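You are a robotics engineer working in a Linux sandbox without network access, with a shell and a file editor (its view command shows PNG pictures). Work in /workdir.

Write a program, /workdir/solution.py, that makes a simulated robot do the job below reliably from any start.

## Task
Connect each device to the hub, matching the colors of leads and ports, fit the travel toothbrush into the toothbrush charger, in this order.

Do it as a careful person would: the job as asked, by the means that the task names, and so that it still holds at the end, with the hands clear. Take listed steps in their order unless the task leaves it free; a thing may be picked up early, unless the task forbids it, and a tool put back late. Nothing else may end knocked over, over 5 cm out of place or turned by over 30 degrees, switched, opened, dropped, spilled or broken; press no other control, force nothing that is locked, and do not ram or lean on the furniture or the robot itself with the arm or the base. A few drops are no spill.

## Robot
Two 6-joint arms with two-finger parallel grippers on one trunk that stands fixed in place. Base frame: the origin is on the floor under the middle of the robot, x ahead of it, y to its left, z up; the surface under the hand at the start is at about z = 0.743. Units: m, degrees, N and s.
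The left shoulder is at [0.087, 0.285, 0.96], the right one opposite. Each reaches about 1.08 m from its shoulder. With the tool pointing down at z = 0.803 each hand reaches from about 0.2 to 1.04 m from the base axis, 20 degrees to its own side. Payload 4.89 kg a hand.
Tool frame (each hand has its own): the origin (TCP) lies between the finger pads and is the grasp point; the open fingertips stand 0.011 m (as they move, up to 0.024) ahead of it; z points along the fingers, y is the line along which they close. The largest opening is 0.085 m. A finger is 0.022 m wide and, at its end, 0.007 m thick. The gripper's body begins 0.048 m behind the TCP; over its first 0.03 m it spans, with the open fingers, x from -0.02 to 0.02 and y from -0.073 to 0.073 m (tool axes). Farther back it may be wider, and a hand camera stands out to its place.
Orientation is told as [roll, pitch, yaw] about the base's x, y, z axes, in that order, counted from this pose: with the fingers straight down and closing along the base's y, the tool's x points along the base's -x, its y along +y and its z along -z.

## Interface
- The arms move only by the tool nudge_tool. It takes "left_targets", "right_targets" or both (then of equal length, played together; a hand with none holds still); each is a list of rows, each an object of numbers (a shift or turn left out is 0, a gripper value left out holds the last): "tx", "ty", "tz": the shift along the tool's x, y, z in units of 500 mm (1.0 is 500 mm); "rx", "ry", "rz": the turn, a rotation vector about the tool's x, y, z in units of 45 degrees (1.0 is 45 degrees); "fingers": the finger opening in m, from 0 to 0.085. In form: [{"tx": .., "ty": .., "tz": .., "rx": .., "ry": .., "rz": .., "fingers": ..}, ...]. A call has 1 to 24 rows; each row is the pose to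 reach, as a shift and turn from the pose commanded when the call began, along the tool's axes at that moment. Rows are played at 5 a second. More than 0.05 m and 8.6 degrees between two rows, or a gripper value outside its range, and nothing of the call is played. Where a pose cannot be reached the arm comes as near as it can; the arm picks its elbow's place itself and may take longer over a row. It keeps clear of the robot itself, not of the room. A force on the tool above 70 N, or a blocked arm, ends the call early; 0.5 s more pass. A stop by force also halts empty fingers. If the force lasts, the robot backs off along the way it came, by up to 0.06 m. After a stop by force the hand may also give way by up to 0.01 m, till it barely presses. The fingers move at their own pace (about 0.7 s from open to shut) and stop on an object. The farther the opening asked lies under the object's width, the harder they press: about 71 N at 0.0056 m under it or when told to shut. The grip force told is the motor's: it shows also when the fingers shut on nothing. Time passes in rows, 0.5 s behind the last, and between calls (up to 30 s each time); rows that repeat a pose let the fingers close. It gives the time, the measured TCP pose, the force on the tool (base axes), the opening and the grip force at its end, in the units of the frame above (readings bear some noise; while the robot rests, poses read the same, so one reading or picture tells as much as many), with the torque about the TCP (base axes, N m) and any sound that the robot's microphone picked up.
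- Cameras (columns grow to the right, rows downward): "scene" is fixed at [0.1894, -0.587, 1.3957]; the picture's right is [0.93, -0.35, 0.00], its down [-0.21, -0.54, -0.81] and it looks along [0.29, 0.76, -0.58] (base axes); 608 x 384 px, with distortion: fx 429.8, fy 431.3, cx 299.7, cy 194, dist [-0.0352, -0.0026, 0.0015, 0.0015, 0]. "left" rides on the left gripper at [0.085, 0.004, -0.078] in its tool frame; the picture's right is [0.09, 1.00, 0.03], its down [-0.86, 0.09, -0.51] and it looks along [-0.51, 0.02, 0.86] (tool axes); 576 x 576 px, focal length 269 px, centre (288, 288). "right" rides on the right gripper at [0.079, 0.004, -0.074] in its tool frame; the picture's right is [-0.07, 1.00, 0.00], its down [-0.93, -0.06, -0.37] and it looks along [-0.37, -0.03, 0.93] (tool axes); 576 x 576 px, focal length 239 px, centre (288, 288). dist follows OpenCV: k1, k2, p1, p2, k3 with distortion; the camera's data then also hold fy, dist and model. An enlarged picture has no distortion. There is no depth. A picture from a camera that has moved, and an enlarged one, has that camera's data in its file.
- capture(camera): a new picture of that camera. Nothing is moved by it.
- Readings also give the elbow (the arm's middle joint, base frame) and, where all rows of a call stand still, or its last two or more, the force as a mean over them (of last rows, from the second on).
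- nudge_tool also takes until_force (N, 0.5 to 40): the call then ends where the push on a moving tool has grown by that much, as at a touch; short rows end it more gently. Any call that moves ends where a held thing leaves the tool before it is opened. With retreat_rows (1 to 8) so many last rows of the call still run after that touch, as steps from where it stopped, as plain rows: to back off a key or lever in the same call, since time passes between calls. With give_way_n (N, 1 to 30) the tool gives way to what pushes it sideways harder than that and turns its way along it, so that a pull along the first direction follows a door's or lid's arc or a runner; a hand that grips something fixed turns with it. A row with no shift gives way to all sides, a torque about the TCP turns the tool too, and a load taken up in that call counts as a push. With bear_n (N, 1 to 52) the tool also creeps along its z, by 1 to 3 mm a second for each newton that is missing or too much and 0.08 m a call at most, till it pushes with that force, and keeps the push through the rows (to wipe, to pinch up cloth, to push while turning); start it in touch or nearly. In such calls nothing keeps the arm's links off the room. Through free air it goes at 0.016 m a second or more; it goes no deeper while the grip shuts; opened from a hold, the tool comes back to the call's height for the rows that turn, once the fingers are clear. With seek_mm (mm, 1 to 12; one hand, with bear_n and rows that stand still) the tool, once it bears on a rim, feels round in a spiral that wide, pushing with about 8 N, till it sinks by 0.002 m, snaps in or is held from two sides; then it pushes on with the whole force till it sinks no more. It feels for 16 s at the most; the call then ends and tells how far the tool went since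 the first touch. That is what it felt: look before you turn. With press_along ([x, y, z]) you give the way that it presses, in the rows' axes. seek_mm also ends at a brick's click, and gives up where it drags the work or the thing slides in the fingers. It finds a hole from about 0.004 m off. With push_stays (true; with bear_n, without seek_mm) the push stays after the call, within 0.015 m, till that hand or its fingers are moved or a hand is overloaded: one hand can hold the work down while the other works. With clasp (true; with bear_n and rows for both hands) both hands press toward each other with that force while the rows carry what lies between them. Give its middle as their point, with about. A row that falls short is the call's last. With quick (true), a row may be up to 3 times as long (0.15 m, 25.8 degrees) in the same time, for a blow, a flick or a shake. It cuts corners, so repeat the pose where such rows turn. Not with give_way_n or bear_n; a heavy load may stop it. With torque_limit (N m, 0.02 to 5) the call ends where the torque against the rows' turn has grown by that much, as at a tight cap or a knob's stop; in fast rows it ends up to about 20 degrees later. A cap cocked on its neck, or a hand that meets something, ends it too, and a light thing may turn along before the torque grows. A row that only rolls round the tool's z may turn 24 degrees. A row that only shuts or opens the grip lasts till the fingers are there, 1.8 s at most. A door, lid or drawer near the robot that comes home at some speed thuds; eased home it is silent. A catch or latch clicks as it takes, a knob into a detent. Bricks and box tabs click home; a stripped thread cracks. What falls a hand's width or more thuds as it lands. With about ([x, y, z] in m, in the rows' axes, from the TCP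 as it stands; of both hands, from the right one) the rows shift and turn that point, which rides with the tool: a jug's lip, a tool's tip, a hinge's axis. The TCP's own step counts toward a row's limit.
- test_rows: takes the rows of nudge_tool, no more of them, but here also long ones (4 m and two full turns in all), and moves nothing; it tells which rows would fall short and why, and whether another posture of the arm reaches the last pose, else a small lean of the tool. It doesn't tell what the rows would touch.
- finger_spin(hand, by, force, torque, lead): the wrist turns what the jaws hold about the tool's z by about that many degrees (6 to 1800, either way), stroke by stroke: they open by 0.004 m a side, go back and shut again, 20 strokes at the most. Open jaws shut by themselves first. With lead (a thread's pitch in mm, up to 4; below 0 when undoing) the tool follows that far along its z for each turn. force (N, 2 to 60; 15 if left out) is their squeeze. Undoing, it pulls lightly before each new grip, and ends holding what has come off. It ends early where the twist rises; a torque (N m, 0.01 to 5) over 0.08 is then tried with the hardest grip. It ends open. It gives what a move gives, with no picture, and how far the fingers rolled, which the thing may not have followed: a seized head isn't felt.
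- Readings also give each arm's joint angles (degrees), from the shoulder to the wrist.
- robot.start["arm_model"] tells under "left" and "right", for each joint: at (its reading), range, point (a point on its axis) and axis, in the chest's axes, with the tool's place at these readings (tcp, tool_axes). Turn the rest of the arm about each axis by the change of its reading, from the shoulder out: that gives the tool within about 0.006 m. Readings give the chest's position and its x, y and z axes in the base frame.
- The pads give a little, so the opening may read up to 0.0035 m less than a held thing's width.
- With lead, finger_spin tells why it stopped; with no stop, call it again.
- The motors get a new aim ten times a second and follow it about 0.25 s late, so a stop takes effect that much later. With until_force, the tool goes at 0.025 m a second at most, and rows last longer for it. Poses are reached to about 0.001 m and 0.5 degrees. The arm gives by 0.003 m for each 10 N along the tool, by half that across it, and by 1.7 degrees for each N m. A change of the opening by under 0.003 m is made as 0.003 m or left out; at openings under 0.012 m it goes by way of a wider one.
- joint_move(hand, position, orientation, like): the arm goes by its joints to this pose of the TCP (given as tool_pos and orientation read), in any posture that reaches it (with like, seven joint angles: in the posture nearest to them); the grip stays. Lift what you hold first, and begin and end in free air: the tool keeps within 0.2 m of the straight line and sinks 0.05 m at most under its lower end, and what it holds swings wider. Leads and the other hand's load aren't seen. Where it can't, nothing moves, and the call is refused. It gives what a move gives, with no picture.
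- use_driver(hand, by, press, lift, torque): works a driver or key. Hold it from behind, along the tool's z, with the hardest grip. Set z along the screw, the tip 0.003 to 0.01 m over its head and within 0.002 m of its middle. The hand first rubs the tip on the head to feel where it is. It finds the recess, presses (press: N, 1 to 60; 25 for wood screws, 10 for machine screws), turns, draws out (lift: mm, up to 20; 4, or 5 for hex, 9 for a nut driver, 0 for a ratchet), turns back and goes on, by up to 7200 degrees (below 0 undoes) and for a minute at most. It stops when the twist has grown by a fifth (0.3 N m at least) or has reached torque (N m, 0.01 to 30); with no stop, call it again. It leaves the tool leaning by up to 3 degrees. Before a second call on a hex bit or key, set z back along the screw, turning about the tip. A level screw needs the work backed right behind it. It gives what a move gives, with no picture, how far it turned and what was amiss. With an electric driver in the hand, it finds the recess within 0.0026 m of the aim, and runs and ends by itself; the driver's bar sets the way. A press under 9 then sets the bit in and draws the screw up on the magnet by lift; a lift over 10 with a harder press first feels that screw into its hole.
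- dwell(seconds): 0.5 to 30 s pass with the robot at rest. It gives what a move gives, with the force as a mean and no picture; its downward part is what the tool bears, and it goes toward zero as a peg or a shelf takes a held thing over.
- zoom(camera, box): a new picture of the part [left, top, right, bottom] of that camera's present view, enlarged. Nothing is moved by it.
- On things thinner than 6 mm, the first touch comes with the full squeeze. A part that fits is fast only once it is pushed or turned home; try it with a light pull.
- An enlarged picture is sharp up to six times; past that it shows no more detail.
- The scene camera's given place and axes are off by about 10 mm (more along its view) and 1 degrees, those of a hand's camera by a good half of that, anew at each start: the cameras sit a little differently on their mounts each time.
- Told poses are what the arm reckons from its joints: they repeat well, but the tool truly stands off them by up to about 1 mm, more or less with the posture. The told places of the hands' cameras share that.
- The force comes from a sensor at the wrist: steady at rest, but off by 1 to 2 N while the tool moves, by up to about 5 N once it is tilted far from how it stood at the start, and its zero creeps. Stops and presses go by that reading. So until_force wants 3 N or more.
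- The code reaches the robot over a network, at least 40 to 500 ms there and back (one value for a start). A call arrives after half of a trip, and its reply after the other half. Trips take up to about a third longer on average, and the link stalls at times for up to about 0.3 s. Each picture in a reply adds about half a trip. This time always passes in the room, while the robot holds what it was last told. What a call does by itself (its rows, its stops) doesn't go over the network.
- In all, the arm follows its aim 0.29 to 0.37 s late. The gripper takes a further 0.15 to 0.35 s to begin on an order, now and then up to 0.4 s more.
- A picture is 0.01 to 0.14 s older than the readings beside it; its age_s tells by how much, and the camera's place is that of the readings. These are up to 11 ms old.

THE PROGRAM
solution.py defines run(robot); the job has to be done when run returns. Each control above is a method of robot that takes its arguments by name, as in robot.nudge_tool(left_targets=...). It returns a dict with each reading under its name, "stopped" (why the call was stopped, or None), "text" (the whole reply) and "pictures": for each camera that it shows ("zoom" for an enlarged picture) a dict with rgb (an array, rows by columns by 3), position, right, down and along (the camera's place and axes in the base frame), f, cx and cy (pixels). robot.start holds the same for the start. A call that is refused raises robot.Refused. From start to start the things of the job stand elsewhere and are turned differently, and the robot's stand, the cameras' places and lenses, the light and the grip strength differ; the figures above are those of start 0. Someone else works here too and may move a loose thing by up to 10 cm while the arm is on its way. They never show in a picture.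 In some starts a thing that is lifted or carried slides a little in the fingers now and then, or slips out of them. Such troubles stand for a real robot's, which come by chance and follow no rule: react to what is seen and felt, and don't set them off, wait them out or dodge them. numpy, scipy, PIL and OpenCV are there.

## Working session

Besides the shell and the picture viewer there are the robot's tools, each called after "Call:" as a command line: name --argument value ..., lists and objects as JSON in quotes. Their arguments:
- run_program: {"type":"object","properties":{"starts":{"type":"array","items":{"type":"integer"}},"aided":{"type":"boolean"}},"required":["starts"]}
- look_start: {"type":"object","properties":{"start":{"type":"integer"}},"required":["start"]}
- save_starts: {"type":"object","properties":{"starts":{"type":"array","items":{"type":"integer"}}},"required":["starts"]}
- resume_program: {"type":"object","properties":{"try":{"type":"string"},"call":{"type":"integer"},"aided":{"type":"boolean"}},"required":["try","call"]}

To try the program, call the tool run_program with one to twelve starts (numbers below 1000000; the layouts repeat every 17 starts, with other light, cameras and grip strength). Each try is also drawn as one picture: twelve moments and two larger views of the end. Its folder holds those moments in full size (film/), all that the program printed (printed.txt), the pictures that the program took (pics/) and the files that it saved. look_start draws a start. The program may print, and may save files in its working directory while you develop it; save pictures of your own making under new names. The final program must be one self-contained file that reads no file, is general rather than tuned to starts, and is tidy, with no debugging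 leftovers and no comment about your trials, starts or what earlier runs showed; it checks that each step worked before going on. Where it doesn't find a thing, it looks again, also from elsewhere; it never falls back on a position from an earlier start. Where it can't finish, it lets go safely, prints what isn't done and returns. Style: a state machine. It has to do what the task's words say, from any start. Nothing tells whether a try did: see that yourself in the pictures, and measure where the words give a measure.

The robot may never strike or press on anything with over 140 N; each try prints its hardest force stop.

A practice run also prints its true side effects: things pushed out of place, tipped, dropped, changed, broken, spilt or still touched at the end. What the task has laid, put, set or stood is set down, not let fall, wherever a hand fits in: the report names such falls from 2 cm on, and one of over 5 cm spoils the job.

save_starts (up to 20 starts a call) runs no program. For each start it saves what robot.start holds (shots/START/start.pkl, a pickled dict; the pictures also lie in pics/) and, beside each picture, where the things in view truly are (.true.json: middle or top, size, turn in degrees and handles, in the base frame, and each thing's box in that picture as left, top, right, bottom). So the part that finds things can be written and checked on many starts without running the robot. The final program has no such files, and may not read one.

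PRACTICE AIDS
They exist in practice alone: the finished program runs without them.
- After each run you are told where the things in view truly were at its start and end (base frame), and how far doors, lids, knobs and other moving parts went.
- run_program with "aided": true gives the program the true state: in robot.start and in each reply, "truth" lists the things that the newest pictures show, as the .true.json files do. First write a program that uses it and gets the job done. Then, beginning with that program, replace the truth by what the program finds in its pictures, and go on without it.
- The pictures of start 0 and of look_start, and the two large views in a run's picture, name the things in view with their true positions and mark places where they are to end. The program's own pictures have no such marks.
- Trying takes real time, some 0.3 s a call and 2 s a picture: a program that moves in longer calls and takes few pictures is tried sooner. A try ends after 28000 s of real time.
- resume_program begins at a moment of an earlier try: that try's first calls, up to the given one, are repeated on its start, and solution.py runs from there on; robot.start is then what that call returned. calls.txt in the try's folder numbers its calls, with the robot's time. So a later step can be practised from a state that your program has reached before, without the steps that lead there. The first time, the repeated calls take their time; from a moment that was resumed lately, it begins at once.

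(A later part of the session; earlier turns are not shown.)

View /workdir/v/sc.png

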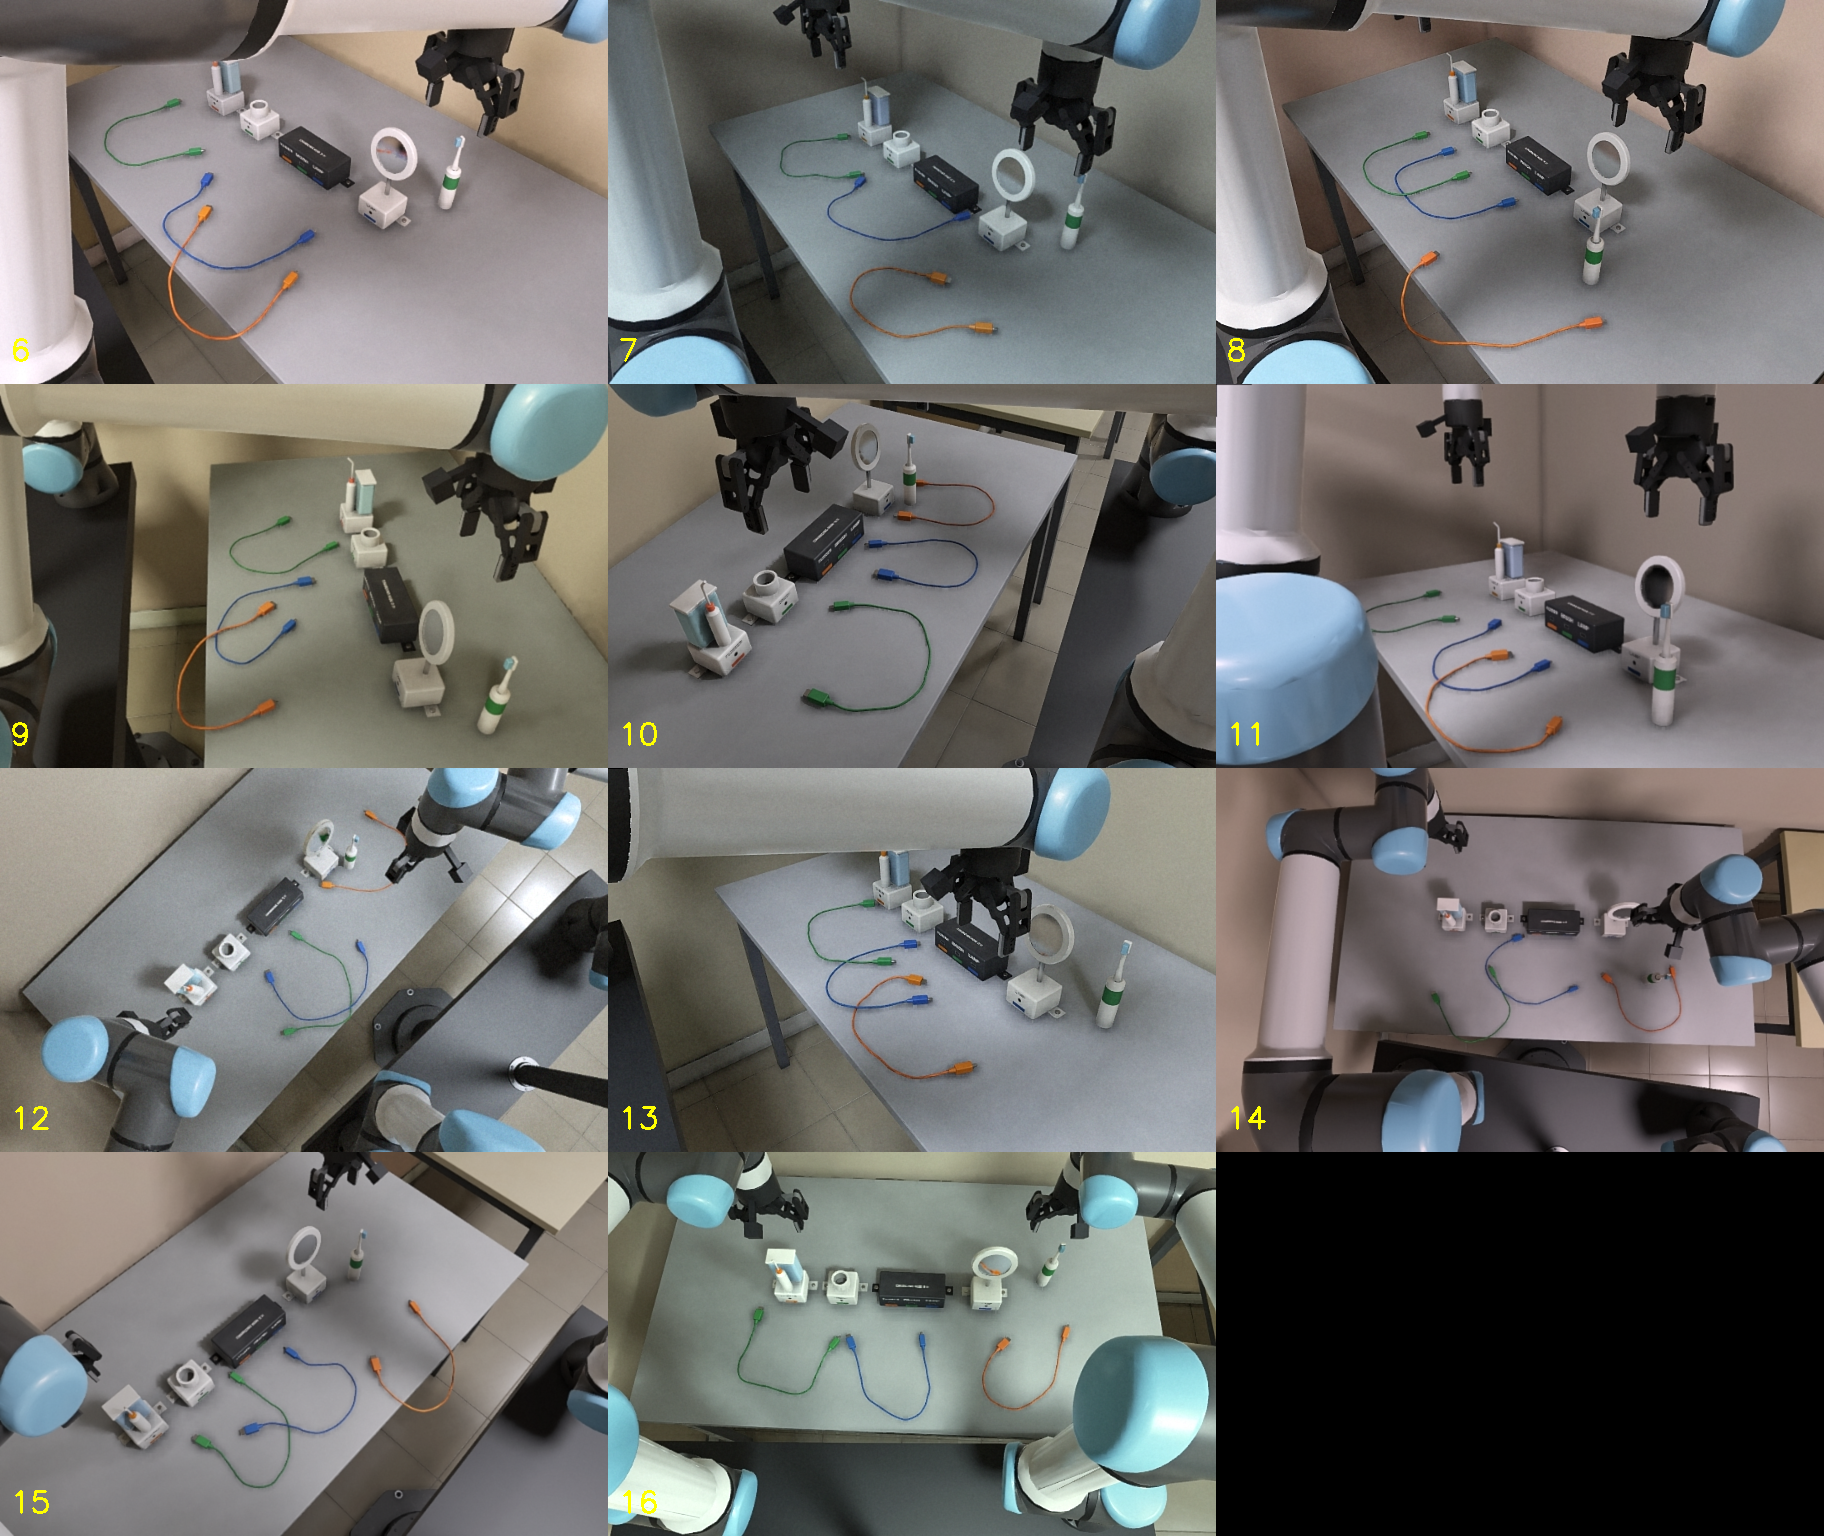

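```bash
cd /workdir; cat > lib0.py <<'E'
import numpy as np, cv2, pickle
from scipy.spatial.transform import Rotation as Rot
R0=np.diag([-1.,1.,-1.])
def rpy(r,p,y): return Rot.from_euler('xyz',[r,p,y],degrees=True).as_matrix()@R0
class Arm:
    def __init__(s,robot,side):
        s.r=robot; s.side=side; s.upd(robot.start)
    def upd(s,rep):
        s.rep=rep; s.p=np.array(rep[s.side+'_tool_pos']); s.R=rpy(*rep[s.side+'_orientation'])
        s.F=np.array(rep[s.side+'_ft_force']); s.w=rep[s.side+'_grip_width']
    def row(s,p,R,f=None):
        t=s.R.T@(np.array(p)-s.p)/0.5; rv=Rot.from_matrix(s.R.T@R).as_rotvec(degrees=True)/45
        d=dict(zip(['tx','ty','tz','rx','ry','rz'],map(float,[*t,*rv])))
        if f is not None: d['fingers']=float(f)
        return d
    def call(s,rows,**k):
        rep=s.r.nudge_tool(**{s.side+'_targets':rows},**k); s.upd(rep); return rep
    def go(s,p,R=None,f=None,step=0.04,hold=1,**k):
        R=s.R if R is None else R; p=np.array(p,float)
        while True:
            rv=Rot.from_matrix(s.R.T@R).as_rotvec()
            n=int(max(1,np.ceil(np.linalg.norm(p-s.p)/step),np.ceil(np.degrees(np.linalg.norm(rv))/7.5)))
            m=min(n,22)
            rows=[s.row(s.p+(p-s.p)*i/n,s.R@Rot.from_rotvec(rv*i/n).as_matrix(),f) for i in range(1,m+1)]
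            rep=s.call(rows+[rows[-1]]*hold,**k)
            if m==n or rep['stopped']: return rep
    def grip(s,f):
        return s.call([{'fingers':f}]*2)
E
cat lib0.py > solution.py; cat >> solution.py <<'E'
def run(robot):
    T={t['name']:t for t in robot.start['truth']} if isinstance(robot.start['truth'],list) else robot.start['truth']
    print(T)
    L=Arm(robot,'left'); R=Arm(robot,'right')
    c=np.array(T['toothbrush charger']['top'])
    rep=R.go([0.45,-0.4,1.05]); print(rep['text'],rep.keys(),rep['pictures'].keys())
    for dy in [0.1,0,-0.14,-0.33]:
        rep=L.go([c[0]-0.13,c[1]+dy,0.86],rpy(0,-35,0)); print(rep['text'])
        rep=robot.capture(camera='left'); print(rep['text'])
        rep=robot.zoom(camera='left',box=[200,120,376,296]); print(rep['text'],{k:(v if k!='rgb' else v.shape) for k,v in rep['pictures']['zoom'].items()})
    for n in ['green flat plug','green round plug']:
        p=np.array(T[n]['centre'])
        L.go([p[0],p[1],0.9],rpy(0,0,T[n]['yaw']+90))
        L.go([p[0],p[1],0.8],rpy(0,20,T[n]['yaw']+90))
        rep=robot.capture(camera='left')
        rep=robot.zoom(camera='left',box=[200,250,376,426])
E
```

```text
(no output)
```

Call:
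run_program --starts '[0]' --aided true

```text
start 0: the program ran to its end; ended at 24 s after 21 calls; force stops 0; side effects: none; picture: runs/002_start0/film.png
truly, at the start (base frame, m): green lead middle [0.366, 0.258, 0.746]; green flat plug middle [0.373, 0.448, 0.749], turned -24.0 degrees; green round plug middle [0.494, 0.234, 0.749], turned -35.0 degrees; orange lead middle [0.485, -0.159, 0.746]; orange flat plug middle [0.604, -0.067, 0.749], turned -71.0 degrees; orange round plug middle [0.598, -0.235, 0.749], turned -88.0 degrees; blue lead middle [0.469, 0.195, 0.746]; blue flat plug middle [0.578, 0.286, 0.749], turned -92.0 degrees; blue round plug middle [0.591, 0.108, 0.749], turned -111.0 degrees; travel toothbrush middle [0.618, -0.187, 0.825], turned -69.0 degrees; toothbrush charger top [0.641, 0.259, 0.788], turned -86.0 degrees
truly, at the end (base frame, m): green lead middle [0.366, 0.258, 0.746]; green flat plug middle [0.373, 0.448, 0.749], turned -24.0 degrees; green round plug middle [0.494, 0.234, 0.749], turned -35.0 degrees; orange lead middle [0.485, -0.159, 0.746]; orange flat plug middle [0.604, -0.067, 0.749], turned -71.0 degrees; orange round plug middle [0.598, -0.235, 0.749], turned -88.0 degrees; blue lead middle [0.469, 0.195, 0.746]; blue flat plug middle [0.578, 0.286, 0.749], turned -92.0 degrees; blue round plug middle [0.591, 0.108, 0.749], turned -111.0 degrees; travel toothbrush middle [0.618, -0.187, 0.825], turned -69.0 degrees
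, 0.0], [0.0, 0.0, 1.0]]
taken
3.27 times; it has an f, cx and cy of its own {'position': array([0.3962, 0.2623, 0.8747]), 'right': array([-0.0605,  0.9958, -0.0692]), 'down': array([0.4125, 0.088 , 0.9067]), 'along': array([ 0.909 ,  0.0263, -0.4161]), 'f': 881.5, 'cx': 288.0, 'cy': 549.8, 'age_s': 0.017, 'rgb': (576, 576, 3)}
time_s: 9.6
left_tool_pos: [0.5102, 0.1195, 0.8601]
left_orientation: [-0.3, -34.8, -0.1]
left_ft_force: [-0.2, 1.6, 0.3]
left_moment: [-0.2, 0.0, -0.13]
left_grip_width: 0.0853
left_finger_force: 0.1
left_joint angles: [25.8, 21.0, 0.0, 132.7, 185.8, 104.1, 21.5]
left_elbow: [0.1939, 0.3471, 1.3569]
right_tool_pos: [0.4496, -0.3996, 1.0496]
right_orientation: [0.0, 0.0, 0.0]
right_ft_force: [-0.1, 0.1, 0.3]
right_moment: [-0.02, -0.01, 0.0]
right_grip_width: 0.0853
right_finger_force: 0.0
right_joint angles: [-17.1, -16.1, 0.0, 117.4, 101.3, 90.0, -17.1]
right_elbow: [-0.0509, -0.379, 1.368]
left joints allow a turn about the tool's z of: [190.0, -150.0]
chest position: [-0.0001, 0.0, 0.9602]
chest axes: [[1.0, 0.0, 0.0], [0.0, 1.0, -0.0001], [0.0, 0.0001, 1.0]]
taken
3.27 times; it has an f, cx and cy of its own {'position': array([0.3955, 0.1235, 0.8755]), 'right': array([-0.0541,  0.9957, -0.0749]), 'down': array([0.4161, 0.0906, 0.9048]), 'along': array([ 0.9078,  0.0177, -0.4192]), 'f': 881.5, 'cx': 288.0, 'cy': 549.8, 'age_s': 0.035, 'rgb': (576, 576, 3)}
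time_s: 12.2
left_tool_pos: [0.5115, -0.071, 0.8593]
left_orientation: [0.1, -35.0, 0.1]
left_ft_force: [-0.4, 1.3, 0.4]
left_moment: [-0.17, -0.02, -0.12]
left_grip_width: 0.0853
left_finger_force: 0.1
left_joint angles: [44.2, 32.8, 0.0, 108.1, 167.4, 113.7, 38.7]
left_elbow: [0.2201, 0.2539, 1.3171]
right_tool_pos: [0.4497, -0.3996, 1.0495]
right_orientation: [0.0, 0.0, 0.0]
right_ft_force: [-0.1, 0.2, 0.1]
right_moment: [-0.01, -0.02, 0.0]
right_grip_width: 0.0853
right_finger_force: 0.0
right_joint angles: [-17.1, -16.1, 0.0, 117.4, 101.3, 90.0, -17.1]
right_elbow: [-0.0509, -0.379, 1.368]
left joints allow a turn about the tool's z of: [210.0, -130.0]
chest position: [-0.0001, 0.0, 0.9602]
chest axes: [[1.0, -0.0001, 0.0], [0.0001, 1.0, -0.0001], [0.0, 0.0001, 1.0]]
taken
3.27 times; it has an f, cx and cy of its own {'position': array([ 0.3966, -0.0681,  0.8755]), 'right': array([-0.0599,  0.9957, -0.0706]), 'down': array([0.4133, 0.0892, 0.9063]), 'along': array([ 0.9086,  0.0251, -0.4169]), 'f': 881.5, 'cx': 288.0, 'cy': 549.8, 'age_s': 0.043, 'rgb': (576, 576, 3)}
```

```bash
cd /workdir; ls runs/002_start0 runs/002_start0/pics; head -c 4500 runs/002_start0/printed.txt | tail -c 2800; cat runs/002_start0/calls.txt | cut -c1-200
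```

```text
runs/002_start0:
calls.txt
film
film.png
pics
printed.txt
solution.py

runs/002_start0/pics:
000_left.json
000_left.png
000_right.json
000_right.png
000_scene.json
000_scene.png
003_left.json
003_left.png
005_zoom.json
005_zoom.png
007_left.json
007_left.png
008_zoom.json
008_zoom.png
010_left.json
010_left.png
011_zoom.json
011_zoom.png
014_left.json
014_left.png
015_zoom.json
015_zoom.png
019_left.json
019_left.png
020_zoom.json
020_zoom.png
023_left.json
023_left.png
024_zoom.json
024_zoom.png
.026, 0.163], 'yaw': -69.0, 'tilt': 0, 'foot_top_z': [0.743, 0.907]}, 'toothbrush charger': {'name': 'toothbrush charger', 'top': [0.641, 0.259, 0.788], 'size': [0.029, 0.029], 'yaw': -86.0}}
time_s: 3.0
left_tool_pos: [0.5181, 0.3751, 1.0509]
left_orientation: [0.0, 0.0, 0.0]
left_ft_force: [-0.2, -0.3, -0.1]
left_moment: [0.05, -0.02, 0.0]
left_grip_width: 0.0853
left_finger_force: 0.0
left_joint angles: [-11.4, -5.5, 0.0, 108.9, 103.3, 90.0, -11.3]
left_elbow: [0.0209, 0.4049, 1.3829]
right_tool_pos: [0.4496, -0.3998, 1.0495]
right_orientation: [0.1, 0.0, 0.0]
right_ft_force: [0.3, 0.5, 0.4]
right_moment: [-0.06, 0.06, 0.0]
right_grip_width: 0.0853
right_finger_force: 0.2
right_joint angles: [-17.2, -16.1, 0.0, 117.4, 101.3, 89.9, -17.2]
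right_elbow: [-0.051, -0.378, 1.368]
right joints allow a turn about the tool's z of: [190.0, -150.0]
chest position: [-0.0001, 0.0, 0.9602]
chest axes: [[1.0, -0.0001, 0.0], [0.0001, 1.0, 0.0], [0.0, 0.0, 1.0]] dict_keys(['stopped', 'text', 'time_s', 'left_tool_pos', 'left_orientation', 'left_ft_force', 'left_moment', 'left_grip_width', 'left_finger_force', 'left_joint angles', 'left_elbow', 'right_tool_pos', 'right_orientation', 'right_ft_force', 'right_moment', 'right_grip_width', 'right_finger_force', 'right_joint angles', 'right_elbow', "right joints allow a turn about the tool's z of", 'chest position', 'chest axes', 'truth', 'pictures']) dict_keys([])
time_s: 5.0
left_tool_pos: [0.5111, 0.3592, 0.8601]
left_orientation: [0.1, -35.0, 0.0]
left_ft_force: [-0.2, 1.0, 0.8]
left_moment: [-0.12, 0.04, -0.09]
left_grip_width: 0.0853
left_finger_force: 0.1
left_joint angles: [-13.8, 12.0, 0.0, 150.5, 196.8, 82.3, -11.3]
left_elbow: [0.1482, 0.4341, 1.3763]
right_tool_pos: [0.4497, -0.3997, 1.0496]
right_orientation: [0.0, 0.0, 0.0]
right_ft_force: [-0.1, 0.1, 0.2]
right_moment: [-0.01, -0.01, 0.0]
right_grip_width: 0.0853
right_finger_force: 0.1
right_joint angles: [-17.1, -16.1, 0.0, 117.4, 101.3, 90.0, -17.1]
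right_elbow: [-0.0509, -0.379, 1.368]
left joints allow a turn about the tool's z of: [160.0, -180.0]
chest position: [-0.0002, 0.0, 0.9602]
chest axes: [[1.0, 0.0, 0.0001], [0.0, 1.0, 0.0], [-0.0001, 0.0, 1.0]]
taken
3.27 times; it has an f, cx and cy of its own {'position': array([0.3966, 0.3625, 0.8748]), 'right': array([-0.0597,  0.9959, -0.0688]), 'down': array([0.4128, 0.0874, 0.9066]), 'along': array([ 0.9088,  0.0258, -0.4163]), 'f': 881.5, 'cx': 288.0, 'cy': 549.8, 'age_s': 0.042, 'rgb': (576, 576, 3)}
time_s: 7.2
left_tool_pos: [0.511, 0.2589, 0.8599]
left_orientation: [0.1, -35.0, 0.1]
left_ft_force: [-0.5, 1.4, 0.3]
left_moment: [-0.18, -0.03, -0.13]
left_grip_width: 0.0853
left_finger_force: 0.0
left_joint angles: [5.0, 15.2, 0.0, 145.2, 195.3, 93.1, 4.2]
left_elbow: [0.1709, 0.4031, 1.37]
right1 3.0 s nudge_tool
2 5.0 s nudge_tool
3 5.2 s capture
4 5.5 s zoom
5 7.2 s nudge_tool
6 7.4 s capture
7 7.7 s zoom
8 9.6 s nudge_tool
9 9.8 s capture
10 10.1 s zoom
11 12.2 s nudge_tool
12 12.4 s capture
13 12.7 s zoom
14 16.6 s nudge_tool
15 18.3 s nudge_tool
16 18.5 s capture
17 18.8 s zoom
18 21.3 s nudge_tool
19 22.9 s nudge_tool
20 23.1 s capture
21 23.4 s zoom
```

```bash
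cd /workdir; cat > tile.py <<'E'
import sys,numpy as np,cv2
out,cols,size=sys.argv[1],int(sys.argv[2]),int(sys.argv[3]); fs=sys.argv[4:]
ims=[]
for f in fs:
    im=cv2.imread(f); s=size/max(im.shape[:2]); im=cv2.resize(im,None,fx=s,fy=s,interpolation=cv2.INTER_AREA if s<1 else cv2.INTER_CUBIC)
    z=np.zeros((size,size,3),np.uint8); z[:im.shape[0],:im.shape[1]]=im[:size,:size]
    cv2.putText(z,'/'.join([f.split('/')[1][:14] if f.count('/')>1 else '',f.split('/')[-1][:-4]]),(3,14),0,0.45,(0,255,255),1); ims.append(z)
while len(ims)%cols: ims.append(ims[0]*0)
cv2.imwrite(out,np.vstack([np.hstack(ims[k:k+cols]) for k in range(0,len(ims),cols)]))
E
python3 tile.py v/t.png 3 576 runs/002_start0/pics/{003,007,010,014,019,023}_left.png runs/002_start0/pics/{020,024,011}_zoom.png
```

```text
(no output)
```

View /workdir/v/t.png

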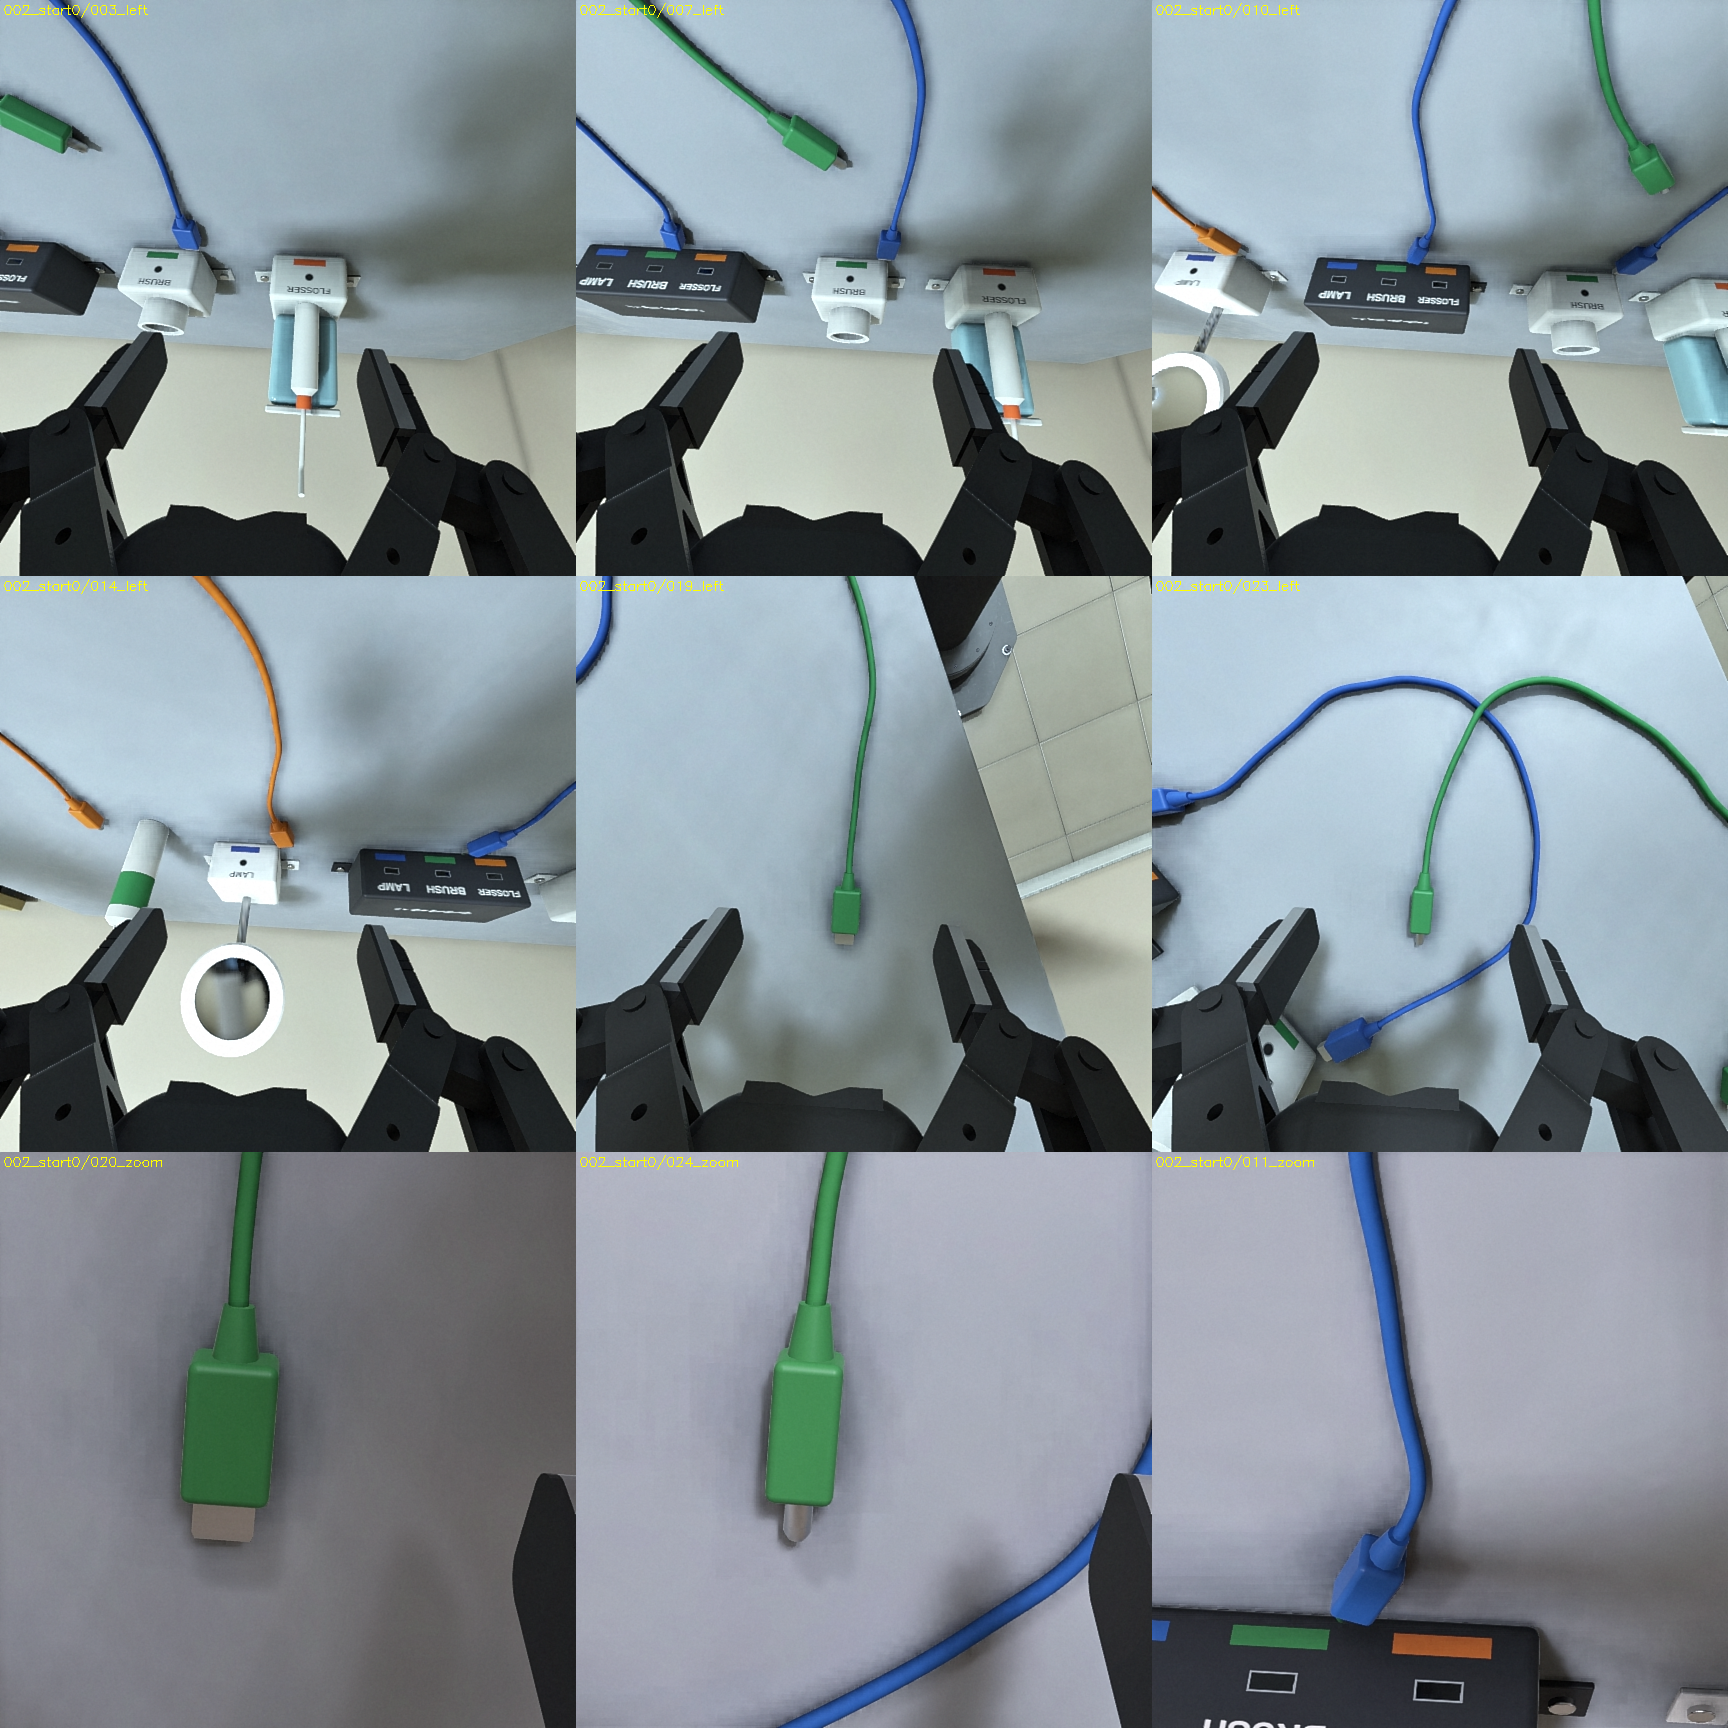

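```bash
cd /workdir; python3 -c "
import pickle
for i in range(17):
    s=pickle.load(open(f'shots/{i}/start.pkl','rb'))
    print(i,[(c,p.get('model'),p['cx'],p['cy']) for c,p in s['pictures'].items()])
"
cat >> lib0.py <<'E'
def proj(pic,P):
    d=np.asarray(P)-pic['position']; z=d@pic['along']
    return np.stack([pic['cx']+pic['f']*(d@pic['right'])/z, pic['cy']+pic['f']*(d@pic['down'])/z],-1)
def look(robot,side,P,half=48):
    pic=robot.capture(camera=side)['pictures'][side]
    u,v=np.clip(np.round(proj(pic,P)),half,576-half).astype(int).tolist()
    return robot.zoom(camera=side,box=[u-half,v-half,u+half,v+half])['pictures']['zoom']
E
cat lib0.py > solution.py; cat >> solution.py <<'E'
def run(robot):
    T={t['name']:t for t in robot.start['truth']}
    L=Arm(robot,'left'); R=Arm(robot,'right')
    c=np.array(T['toothbrush charger']['top'])
    rep=R.go([0.45,-0.4,1.05])
    L.go([c[0]-0.08,c[1]-0.11,0.84],rpy(0,-55,0))
    look(robot,'left',[c[0]-0.025,c[1]-0.105,0.765])
    L.go([c[0]-0.08,c[1],0.84],rpy(0,-55,0))
    look(robot,'left',[c[0]-0.025,c[1],0.765])
    L.go([c[0],c[1],0.9],rpy(0,0,0))
    L.go([c[0]+0.04,c[1]-0.03,0.87],rpy(0,20,0))
    look(robot,'left',c)
    L.go([c[0],c[1]-0.03,0.95],rpy(0,0,0))
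    n='green flat plug'
    p=np.array(T[n]['centre']); a=np.radians(T[n]['yaw']+90); d=np.array([np.cos(a),np.sin(a),0])
    L.go([p[0],p[1],0.9],rpy(0,0,T[n]['yaw']-90))
    L.go(p+d*0.03+[0,0,0.08],rpy(0,-60,T[n]['yaw']-90))
    look(robot,'left',p+0.02*d)
    L.go([p[0],p[1],0.9],rpy(0,0,T[n]['yaw']))
    L.go(p+[0,0,0.08],rpy(0,-50,T[n]['yaw']))
    look(robot,'left',p,70)
    n='green round plug'
    p=np.array(T[n]['centre']); a=np.radians(T[n]['yaw']+90); d=np.array([np.cos(a),np.sin(a),0])
    L.go(p+[0,0,0.08],rpy(0,-50,T[n]['yaw']))
    look(robot,'left',p,70)
    L.go([0.5,0.4,1.0],rpy(0,0,0))
    p=np.array(T['travel toothbrush']['centre'])
    R.go(p+[-0.1,0,0.05],rpy(0,-50,0))
    look(robot,'right',p,120)
E
```

```text
0 [('scene', 'radial', 299.7, 194.0), ('right', None, 288.0, 288.0), ('left', None, 288.0, 288.0)]
1 [('scene', 'radial', 311.2, 193.4), ('right', None, 288.0, 288.0), ('left', None, 288.0, 288.0)]
2 [('scene', 'radial', 290.9, 191.0), ('right', None, 288.0, 288.0), ('left', None, 288.0, 288.0)]
3 [('scene', 'radial', 293.0, 202.2), ('right', None, 288.0, 288.0), ('left', None, 288.0, 288.0)]
4 [('scene', 'radial', 295.0, 189.0), ('right', None, 288.0, 288.0), ('left', None, 288.0, 288.0)]
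5 [('scene', 'radial', 290.4, 185.9), ('right', None, 288.0, 288.0), ('left', None, 288.0, 288.0)]
6 [('scene', 'radial', 306.7, 190.5), ('right', None, 288.0, 288.0), ('left', None, 288.0, 288.0)]
7 [('scene', 'radial', 307.7, 184.9), ('right', None, 288.0, 288.0), ('left', None, 288.0, 288.0)]
8 [('scene', 'radial', 298.4, 194.8), ('right', None, 288.0, 288.0), ('left', None, 288.0, 288.0)]
9 [('scene', 'radial', 300.0, 193.4), ('right', None, 288.0, 288.0), ('left', None, 288.0, 288.0)]
10 [('scene', 'radial', 313.1, 196.4), ('right', None, 288.0, 288.0), ('left', None, 288.0, 288.0)]
11 [('scene', 'radial', 317.0, 199.8), ('right', None, 288.0, 288.0), ('left', None, 288.0, 288.0)]
12 [('scene', 'radial', 316.6, 190.6), ('right', None, 288.0, 288.0), ('left', None, 288.0, 288.0)]
13 [('scene', 'radial', 304.8, 197.4), ('right', None, 288.0, 288.0), ('left', None, 288.0, 288.0)]
14 [('scene', 'radial', 294.5, 193.0), ('right', None, 288.0, 288.0), ('left', None, 288.0, 288.0)]
15 [('scene', 'radial', 295.3, 186.3), ('right', None, 288.0, 288.0), ('left', None, 288.0, 288.0)]
16 [('scene', 'radial', 307.7, 193.9), ('right', None, 288.0, 288.0), ('left', None, 288.0, 288.0)]
```

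Call:
run_program --starts '[0]' --aided true

```text
start 0: the program ran to its end; ended at 35 s after 27 calls; force stops 0; side effects: none; picture: runs/003_start0/film.png
truly, at the start (base frame, m): green lead middle [0.366, 0.258, 0.746]; green flat plug middle [0.373, 0.448, 0.749], turned -24.0 degrees; green round plug middle [0.494, 0.234, 0.749], turned -35.0 degrees; orange lead middle [0.485, -0.159, 0.746]; orange flat plug middle [0.604, -0.067, 0.749], turned -71.0 degrees; orange round plug middle [0.598, -0.235, 0.749], turned -88.0 degrees; blue lead middle [0.469, 0.195, 0.746]; blue flat plug middle [0.578, 0.286, 0.749], turned -92.0 degrees; blue round plug middle [0.591, 0.108, 0.749], turned -111.0 degrees; travel toothbrush middle [0.618, -0.187, 0.825], turned -69.0 degrees; toothbrush charger top [0.641, 0.259, 0.788], turned -86.0 degrees
truly, at the end (base frame, m): green lead middle [0.366, 0.258, 0.746]; green flat plug middle [0.373, 0.448, 0.749], turned -24.0 degrees; green round plug middle [0.494, 0.234, 0.749], turned -35.0 degrees; orange lead middle [0.485, -0.159, 0.746]; orange flat plug middle [0.604, -0.067, 0.749], turned -71.0 degrees; orange round plug middle [0.598, -0.235, 0.749], turned -88.0 degrees; blue lead middle [0.469, 0.195, 0.746]; blue flat plug middle [0.578, 0.286, 0.749], turned -92.0 degrees; blue round plug middle [0.591, 0.108, 0.749], turned -111.0 degrees; travel toothbrush middle [0.618, -0.187, 0.825], turned -69.0 degrees; toothbrush charger top [0.641, 0.259, 0.788], turned -86.0 degrees
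```

```bash
cd /workdir; python3 tile.py v/t.png 4 450 runs/003_start0/pics/*_zoom.png runs/003_start0/film/$(ls runs/003_start0/film | sed -n 3p); ls runs/003_start0/film
```

```text
00_0s.png
01_6s.png
02_6s.png
03_11s.png
04_11s.png
05_19s.png
06_19s.png
07_26s.png
08_26s.png
09_32s.png
10_32s.png
11_35s.png
```

View /workdir/v/t.png

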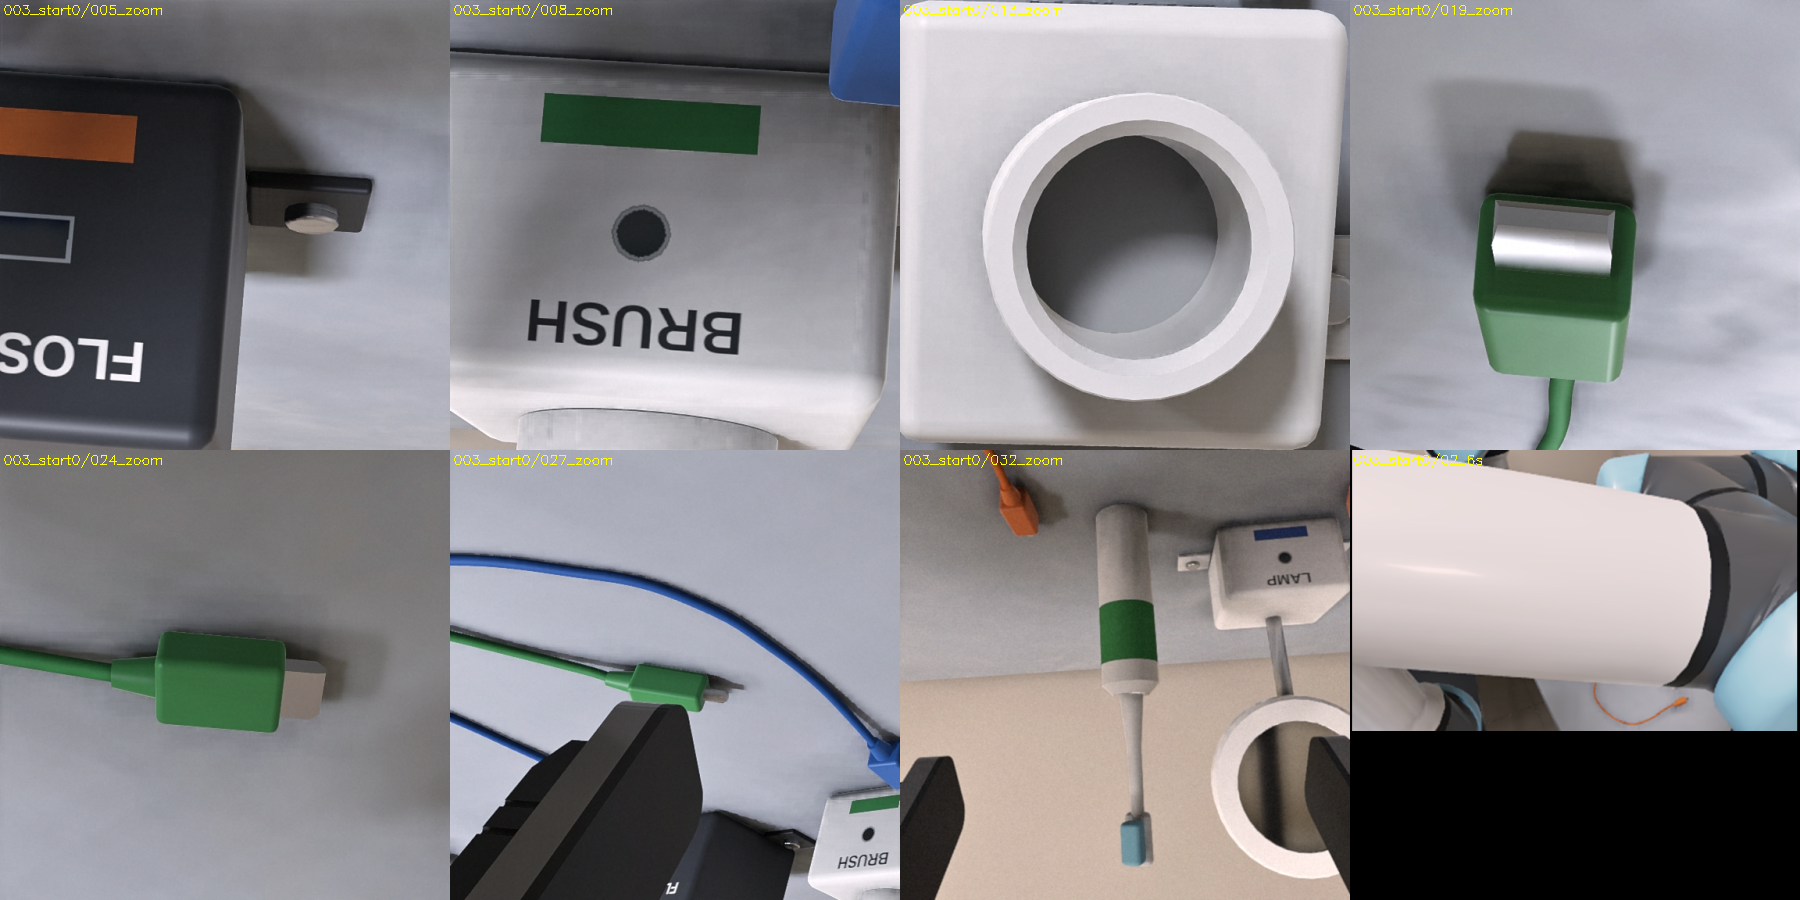

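Call:
save_starts --starts '[17,18,19,20,21,22,34,35,51,68,85,102,1700,1701,1702,1703,17004,170005]'

```text
shots/17: start.pkl, pics/000_scene.true.json, pics/000_right.true.json, pics/000_left.true.json
shots/18: start.pkl, pics/000_scene.true.json, pics/000_right.true.json, pics/000_left.true.json
shots/19: start.pkl, pics/000_scene.true.json, pics/000_right.true.json, pics/000_left.true.json
shots/20: start.pkl, pics/000_scene.true.json, pics/000_right.true.json, pics/000_left.true.json
shots/21: start.pkl, pics/000_scene.true.json, pics/000_right.true.json, pics/000_left.true.json
shots/22: start.pkl, pics/000_scene.true.json, pics/000_right.true.json, pics/000_left.true.json
shots/34: start.pkl, pics/000_scene.true.json, pics/000_right.true.json, pics/000_left.true.json
shots/35: start.pkl, pics/000_scene.true.json, pics/000_right.true.json, pics/000_left.true.json
shots/51: start.pkl, pics/000_scene.true.json, pics/000_right.true.json, pics/000_left.true.json
shots/68: start.pkl, pics/000_scene.true.json, pics/000_right.true.json, pics/000_left.true.json
shots/85: start.pkl, pics/000_scene.true.json, pics/000_right.true.json, pics/000_left.true.json
shots/102: start.pkl, pics/000_scene.true.json, pics/000_right.true.json, pics/000_left.true.json
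shots/1700: start.pkl, pics/000_scene.true.json, pics/000_right.true.json, pics/000_left.true.json
shots/1701: start.pkl, pics/000_scene.true.json, pics/000_right.true.json, pics/000_left.true.json
shots/1702: start.pkl, pics/000_scene.true.json, pics/000_right.true.json, pics/000_left.true.json
shots/1703: start.pkl, pics/000_scene.true.json, pics/000_right.true.json, pics/000_left.true.json
shots/17004: start.pkl, pics/000_scene.true.json, pics/000_right.true.json, pics/000_left.true.json
shots/170005: start.pkl, pics/000_scene.true.json, pics/000_right.true.json, pics/000_left.true.json
```

```bash
cd /workdir; cat > mont2.py <<'E'
import pickle,numpy as np,cv2,sys,json
from PIL import Image
def ld(i): return pickle.load(open(f'shots/{i}/start.pkl','rb'))
ims=[]
ids=[0,17,34,51,68,85,102,1700,1,18,35,1701,19,1702,20,1703,21,17004,22,170005]
for i in ids:
    im=ld(i)['pictures']['scene']['rgb'].copy(); cv2.putText(im,str(i),(10,360),0,1,(255,255,0),2); ims.append(cv2.resize(im,(456,288),interpolation=cv2.INTER_AREA))
Image.fromarray(np.vstack([np.hstack(ims[k:k+4]) for k in range(0,20,4)])).save('v/sc.png')
for i in ids[:12]:
    T={}
    for c in ['scene','left','right']:
        for t in json.load(open(f'shots/{i}/pics/000_{c}.true.json'))['things']: T[t['name']]=t
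    print(i, ' | '.join(f"{''.join(w[0] for w in n.split())} {t.get('centre',t.get('top'))} {t['yaw']:.0f}" for n,t in T.items() if 'lead' not in n).replace(', ',','), T['travel toothbrush']['size'][2])
E
python3 mont2.py
```

```text
0 gfp [0.373,0.448,0.749] -24 | grp [0.494,0.234,0.749] -35 | ofp [0.604,-0.067,0.749] -71 | orp [0.598,-0.235,0.749] -88 | bfp [0.578,0.286,0.749] -92 | brp [0.591,0.108,0.749] -111 | tt [0.618,-0.187,0.825] -69 | tc [0.641,0.259,0.788] -86 0.163
17 gfp [0.373,0.449,0.749] -25 | grp [0.493,0.234,0.749] -34 | ofp [0.604,-0.067,0.749] -69 | orp [0.598,-0.235,0.749] -91 | bfp [0.578,0.286,0.749] -92 | brp [0.591,0.108,0.749] -113 | tt [0.618,-0.187,0.825] -69 | tc [0.641,0.259,0.788] -86 0.163
34 gfp [0.373,0.449,0.749] -25 | grp [0.493,0.234,0.749] -34 | ofp [0.604,-0.067,0.749] -70 | orp [0.598,-0.236,0.749] -91 | bfp [0.578,0.286,0.749] -92 | brp [0.591,0.108,0.749] -113 | tt [0.618,-0.187,0.825] -69 | tc [0.641,0.259,0.788] -86 0.163
51 gfp [0.373,0.449,0.749] -25 | grp [0.493,0.234,0.749] -32 | ofp [0.604,-0.067,0.749] -70 | orp [0.598,-0.236,0.749] -91 | bfp [0.578,0.286,0.749] -92 | brp [0.591,0.108,0.749] -113 | tt [0.618,-0.187,0.825] -69 | tc [0.641,0.259,0.788] -86 0.163
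68 gfp [0.373,0.449,0.749] -24 | grp [0.494,0.235,0.749] -36 | ofp [0.604,-0.067,0.749] -72 | orp [0.599,-0.235,0.749] -88 | bfp [0.578,0.286,0.749] -92 | brp [0.591,0.108,0.749] -110 | tt [0.618,-0.187,0.825] -69 | tc [0.641,0.259,0.788] -86 0.163
85 gfp [0.373,0.449,0.749] -24 | grp [0.494,0.234,0.749] -35 | ofp [0.604,-0.067,0.749] -70 | orp [0.598,-0.235,0.749] -91 | bfp [0.578,0.286,0.749] -92 | brp [0.591,0.108,0.749] -112 | tt [0.618,-0.187,0.825] -69 | tc [0.641,0.259,0.788] -86 0.163
102 gfp [0.373,0.449,0.749] -24 | grp [0.494,0.234,0.749] -36 | ofp [0.604,-0.067,0.749] -71 | orp [0.598,-0.235,0.749] -88 | bfp [0.578,0.286,0.749] -92 | brp [0.591,0.108,0.749] -111 | tt [0.618,-0.187,0.825] -69 | tc [0.641,0.259,0.788] -86 0.163
1700 gfp [0.373,0.449,0.749] -25 | grp [0.493,0.234,0.749] -33 | ofp [0.604,-0.067,0.749] -71 | orp [0.598,-0.235,0.749] -89 | bfp [0.578,0.286,0.749] -92 | brp [0.591,0.108,0.749] -112 | tt [0.618,-0.187,0.825] -69 | tc [0.641,0.259,0.788] -86 0.163
1 gfp [0.397,0.356,0.739] -64 | grp [0.477,0.23,0.74] -87 | ofp [0.352,-0.129,0.739] -43 | orp [0.442,-0.353,0.74] -68 | bfp [0.287,0.157,0.739] -13 | brp [0.503,0.043,0.74] -9 | tt [0.562,-0.226,0.821] -62 | tc [0.583,0.187,0.782] -89 0.177
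18 gfp [0.397,0.356,0.739] -65 | grp [0.477,0.229,0.74] -85 | ofp [0.352,-0.129,0.739] -43 | orp [0.442,-0.354,0.74] -68 | bfp [0.287,0.157,0.739] -11 | brp [0.503,0.044,0.74] -14 | tt [0.562,-0.226,0.821] -62 | tc [0.583,0.187,0.782] -89 0.177
35 gfp [0.397,0.356,0.739] -67 | grp [0.477,0.23,0.74] -85 | ofp [0.352,-0.129,0.739] -43 | orp [0.442,-0.354,0.74] -68 | bfp [0.287,0.157,0.739] -12 | brp [0.504,0.044,0.74] -14 | tt [0.562,-0.226,0.821] -62 | tc [0.583,0.187,0.782] -89 0.177
1701 gfp [0.397,0.356,0.739] -68 | grp [0.477,0.23,0.74] -82 | ofp [0.352,-0.129,0.739] -43 | orp [0.442,-0.354,0.74] -69 | bfp [0.287,0.157,0.739] -10 | brp [0.504,0.044,0.74] -17 | tt [0.562,-0.226,0.821] -62 | tc [0.583,0.187,0.782] -89 0.177
```

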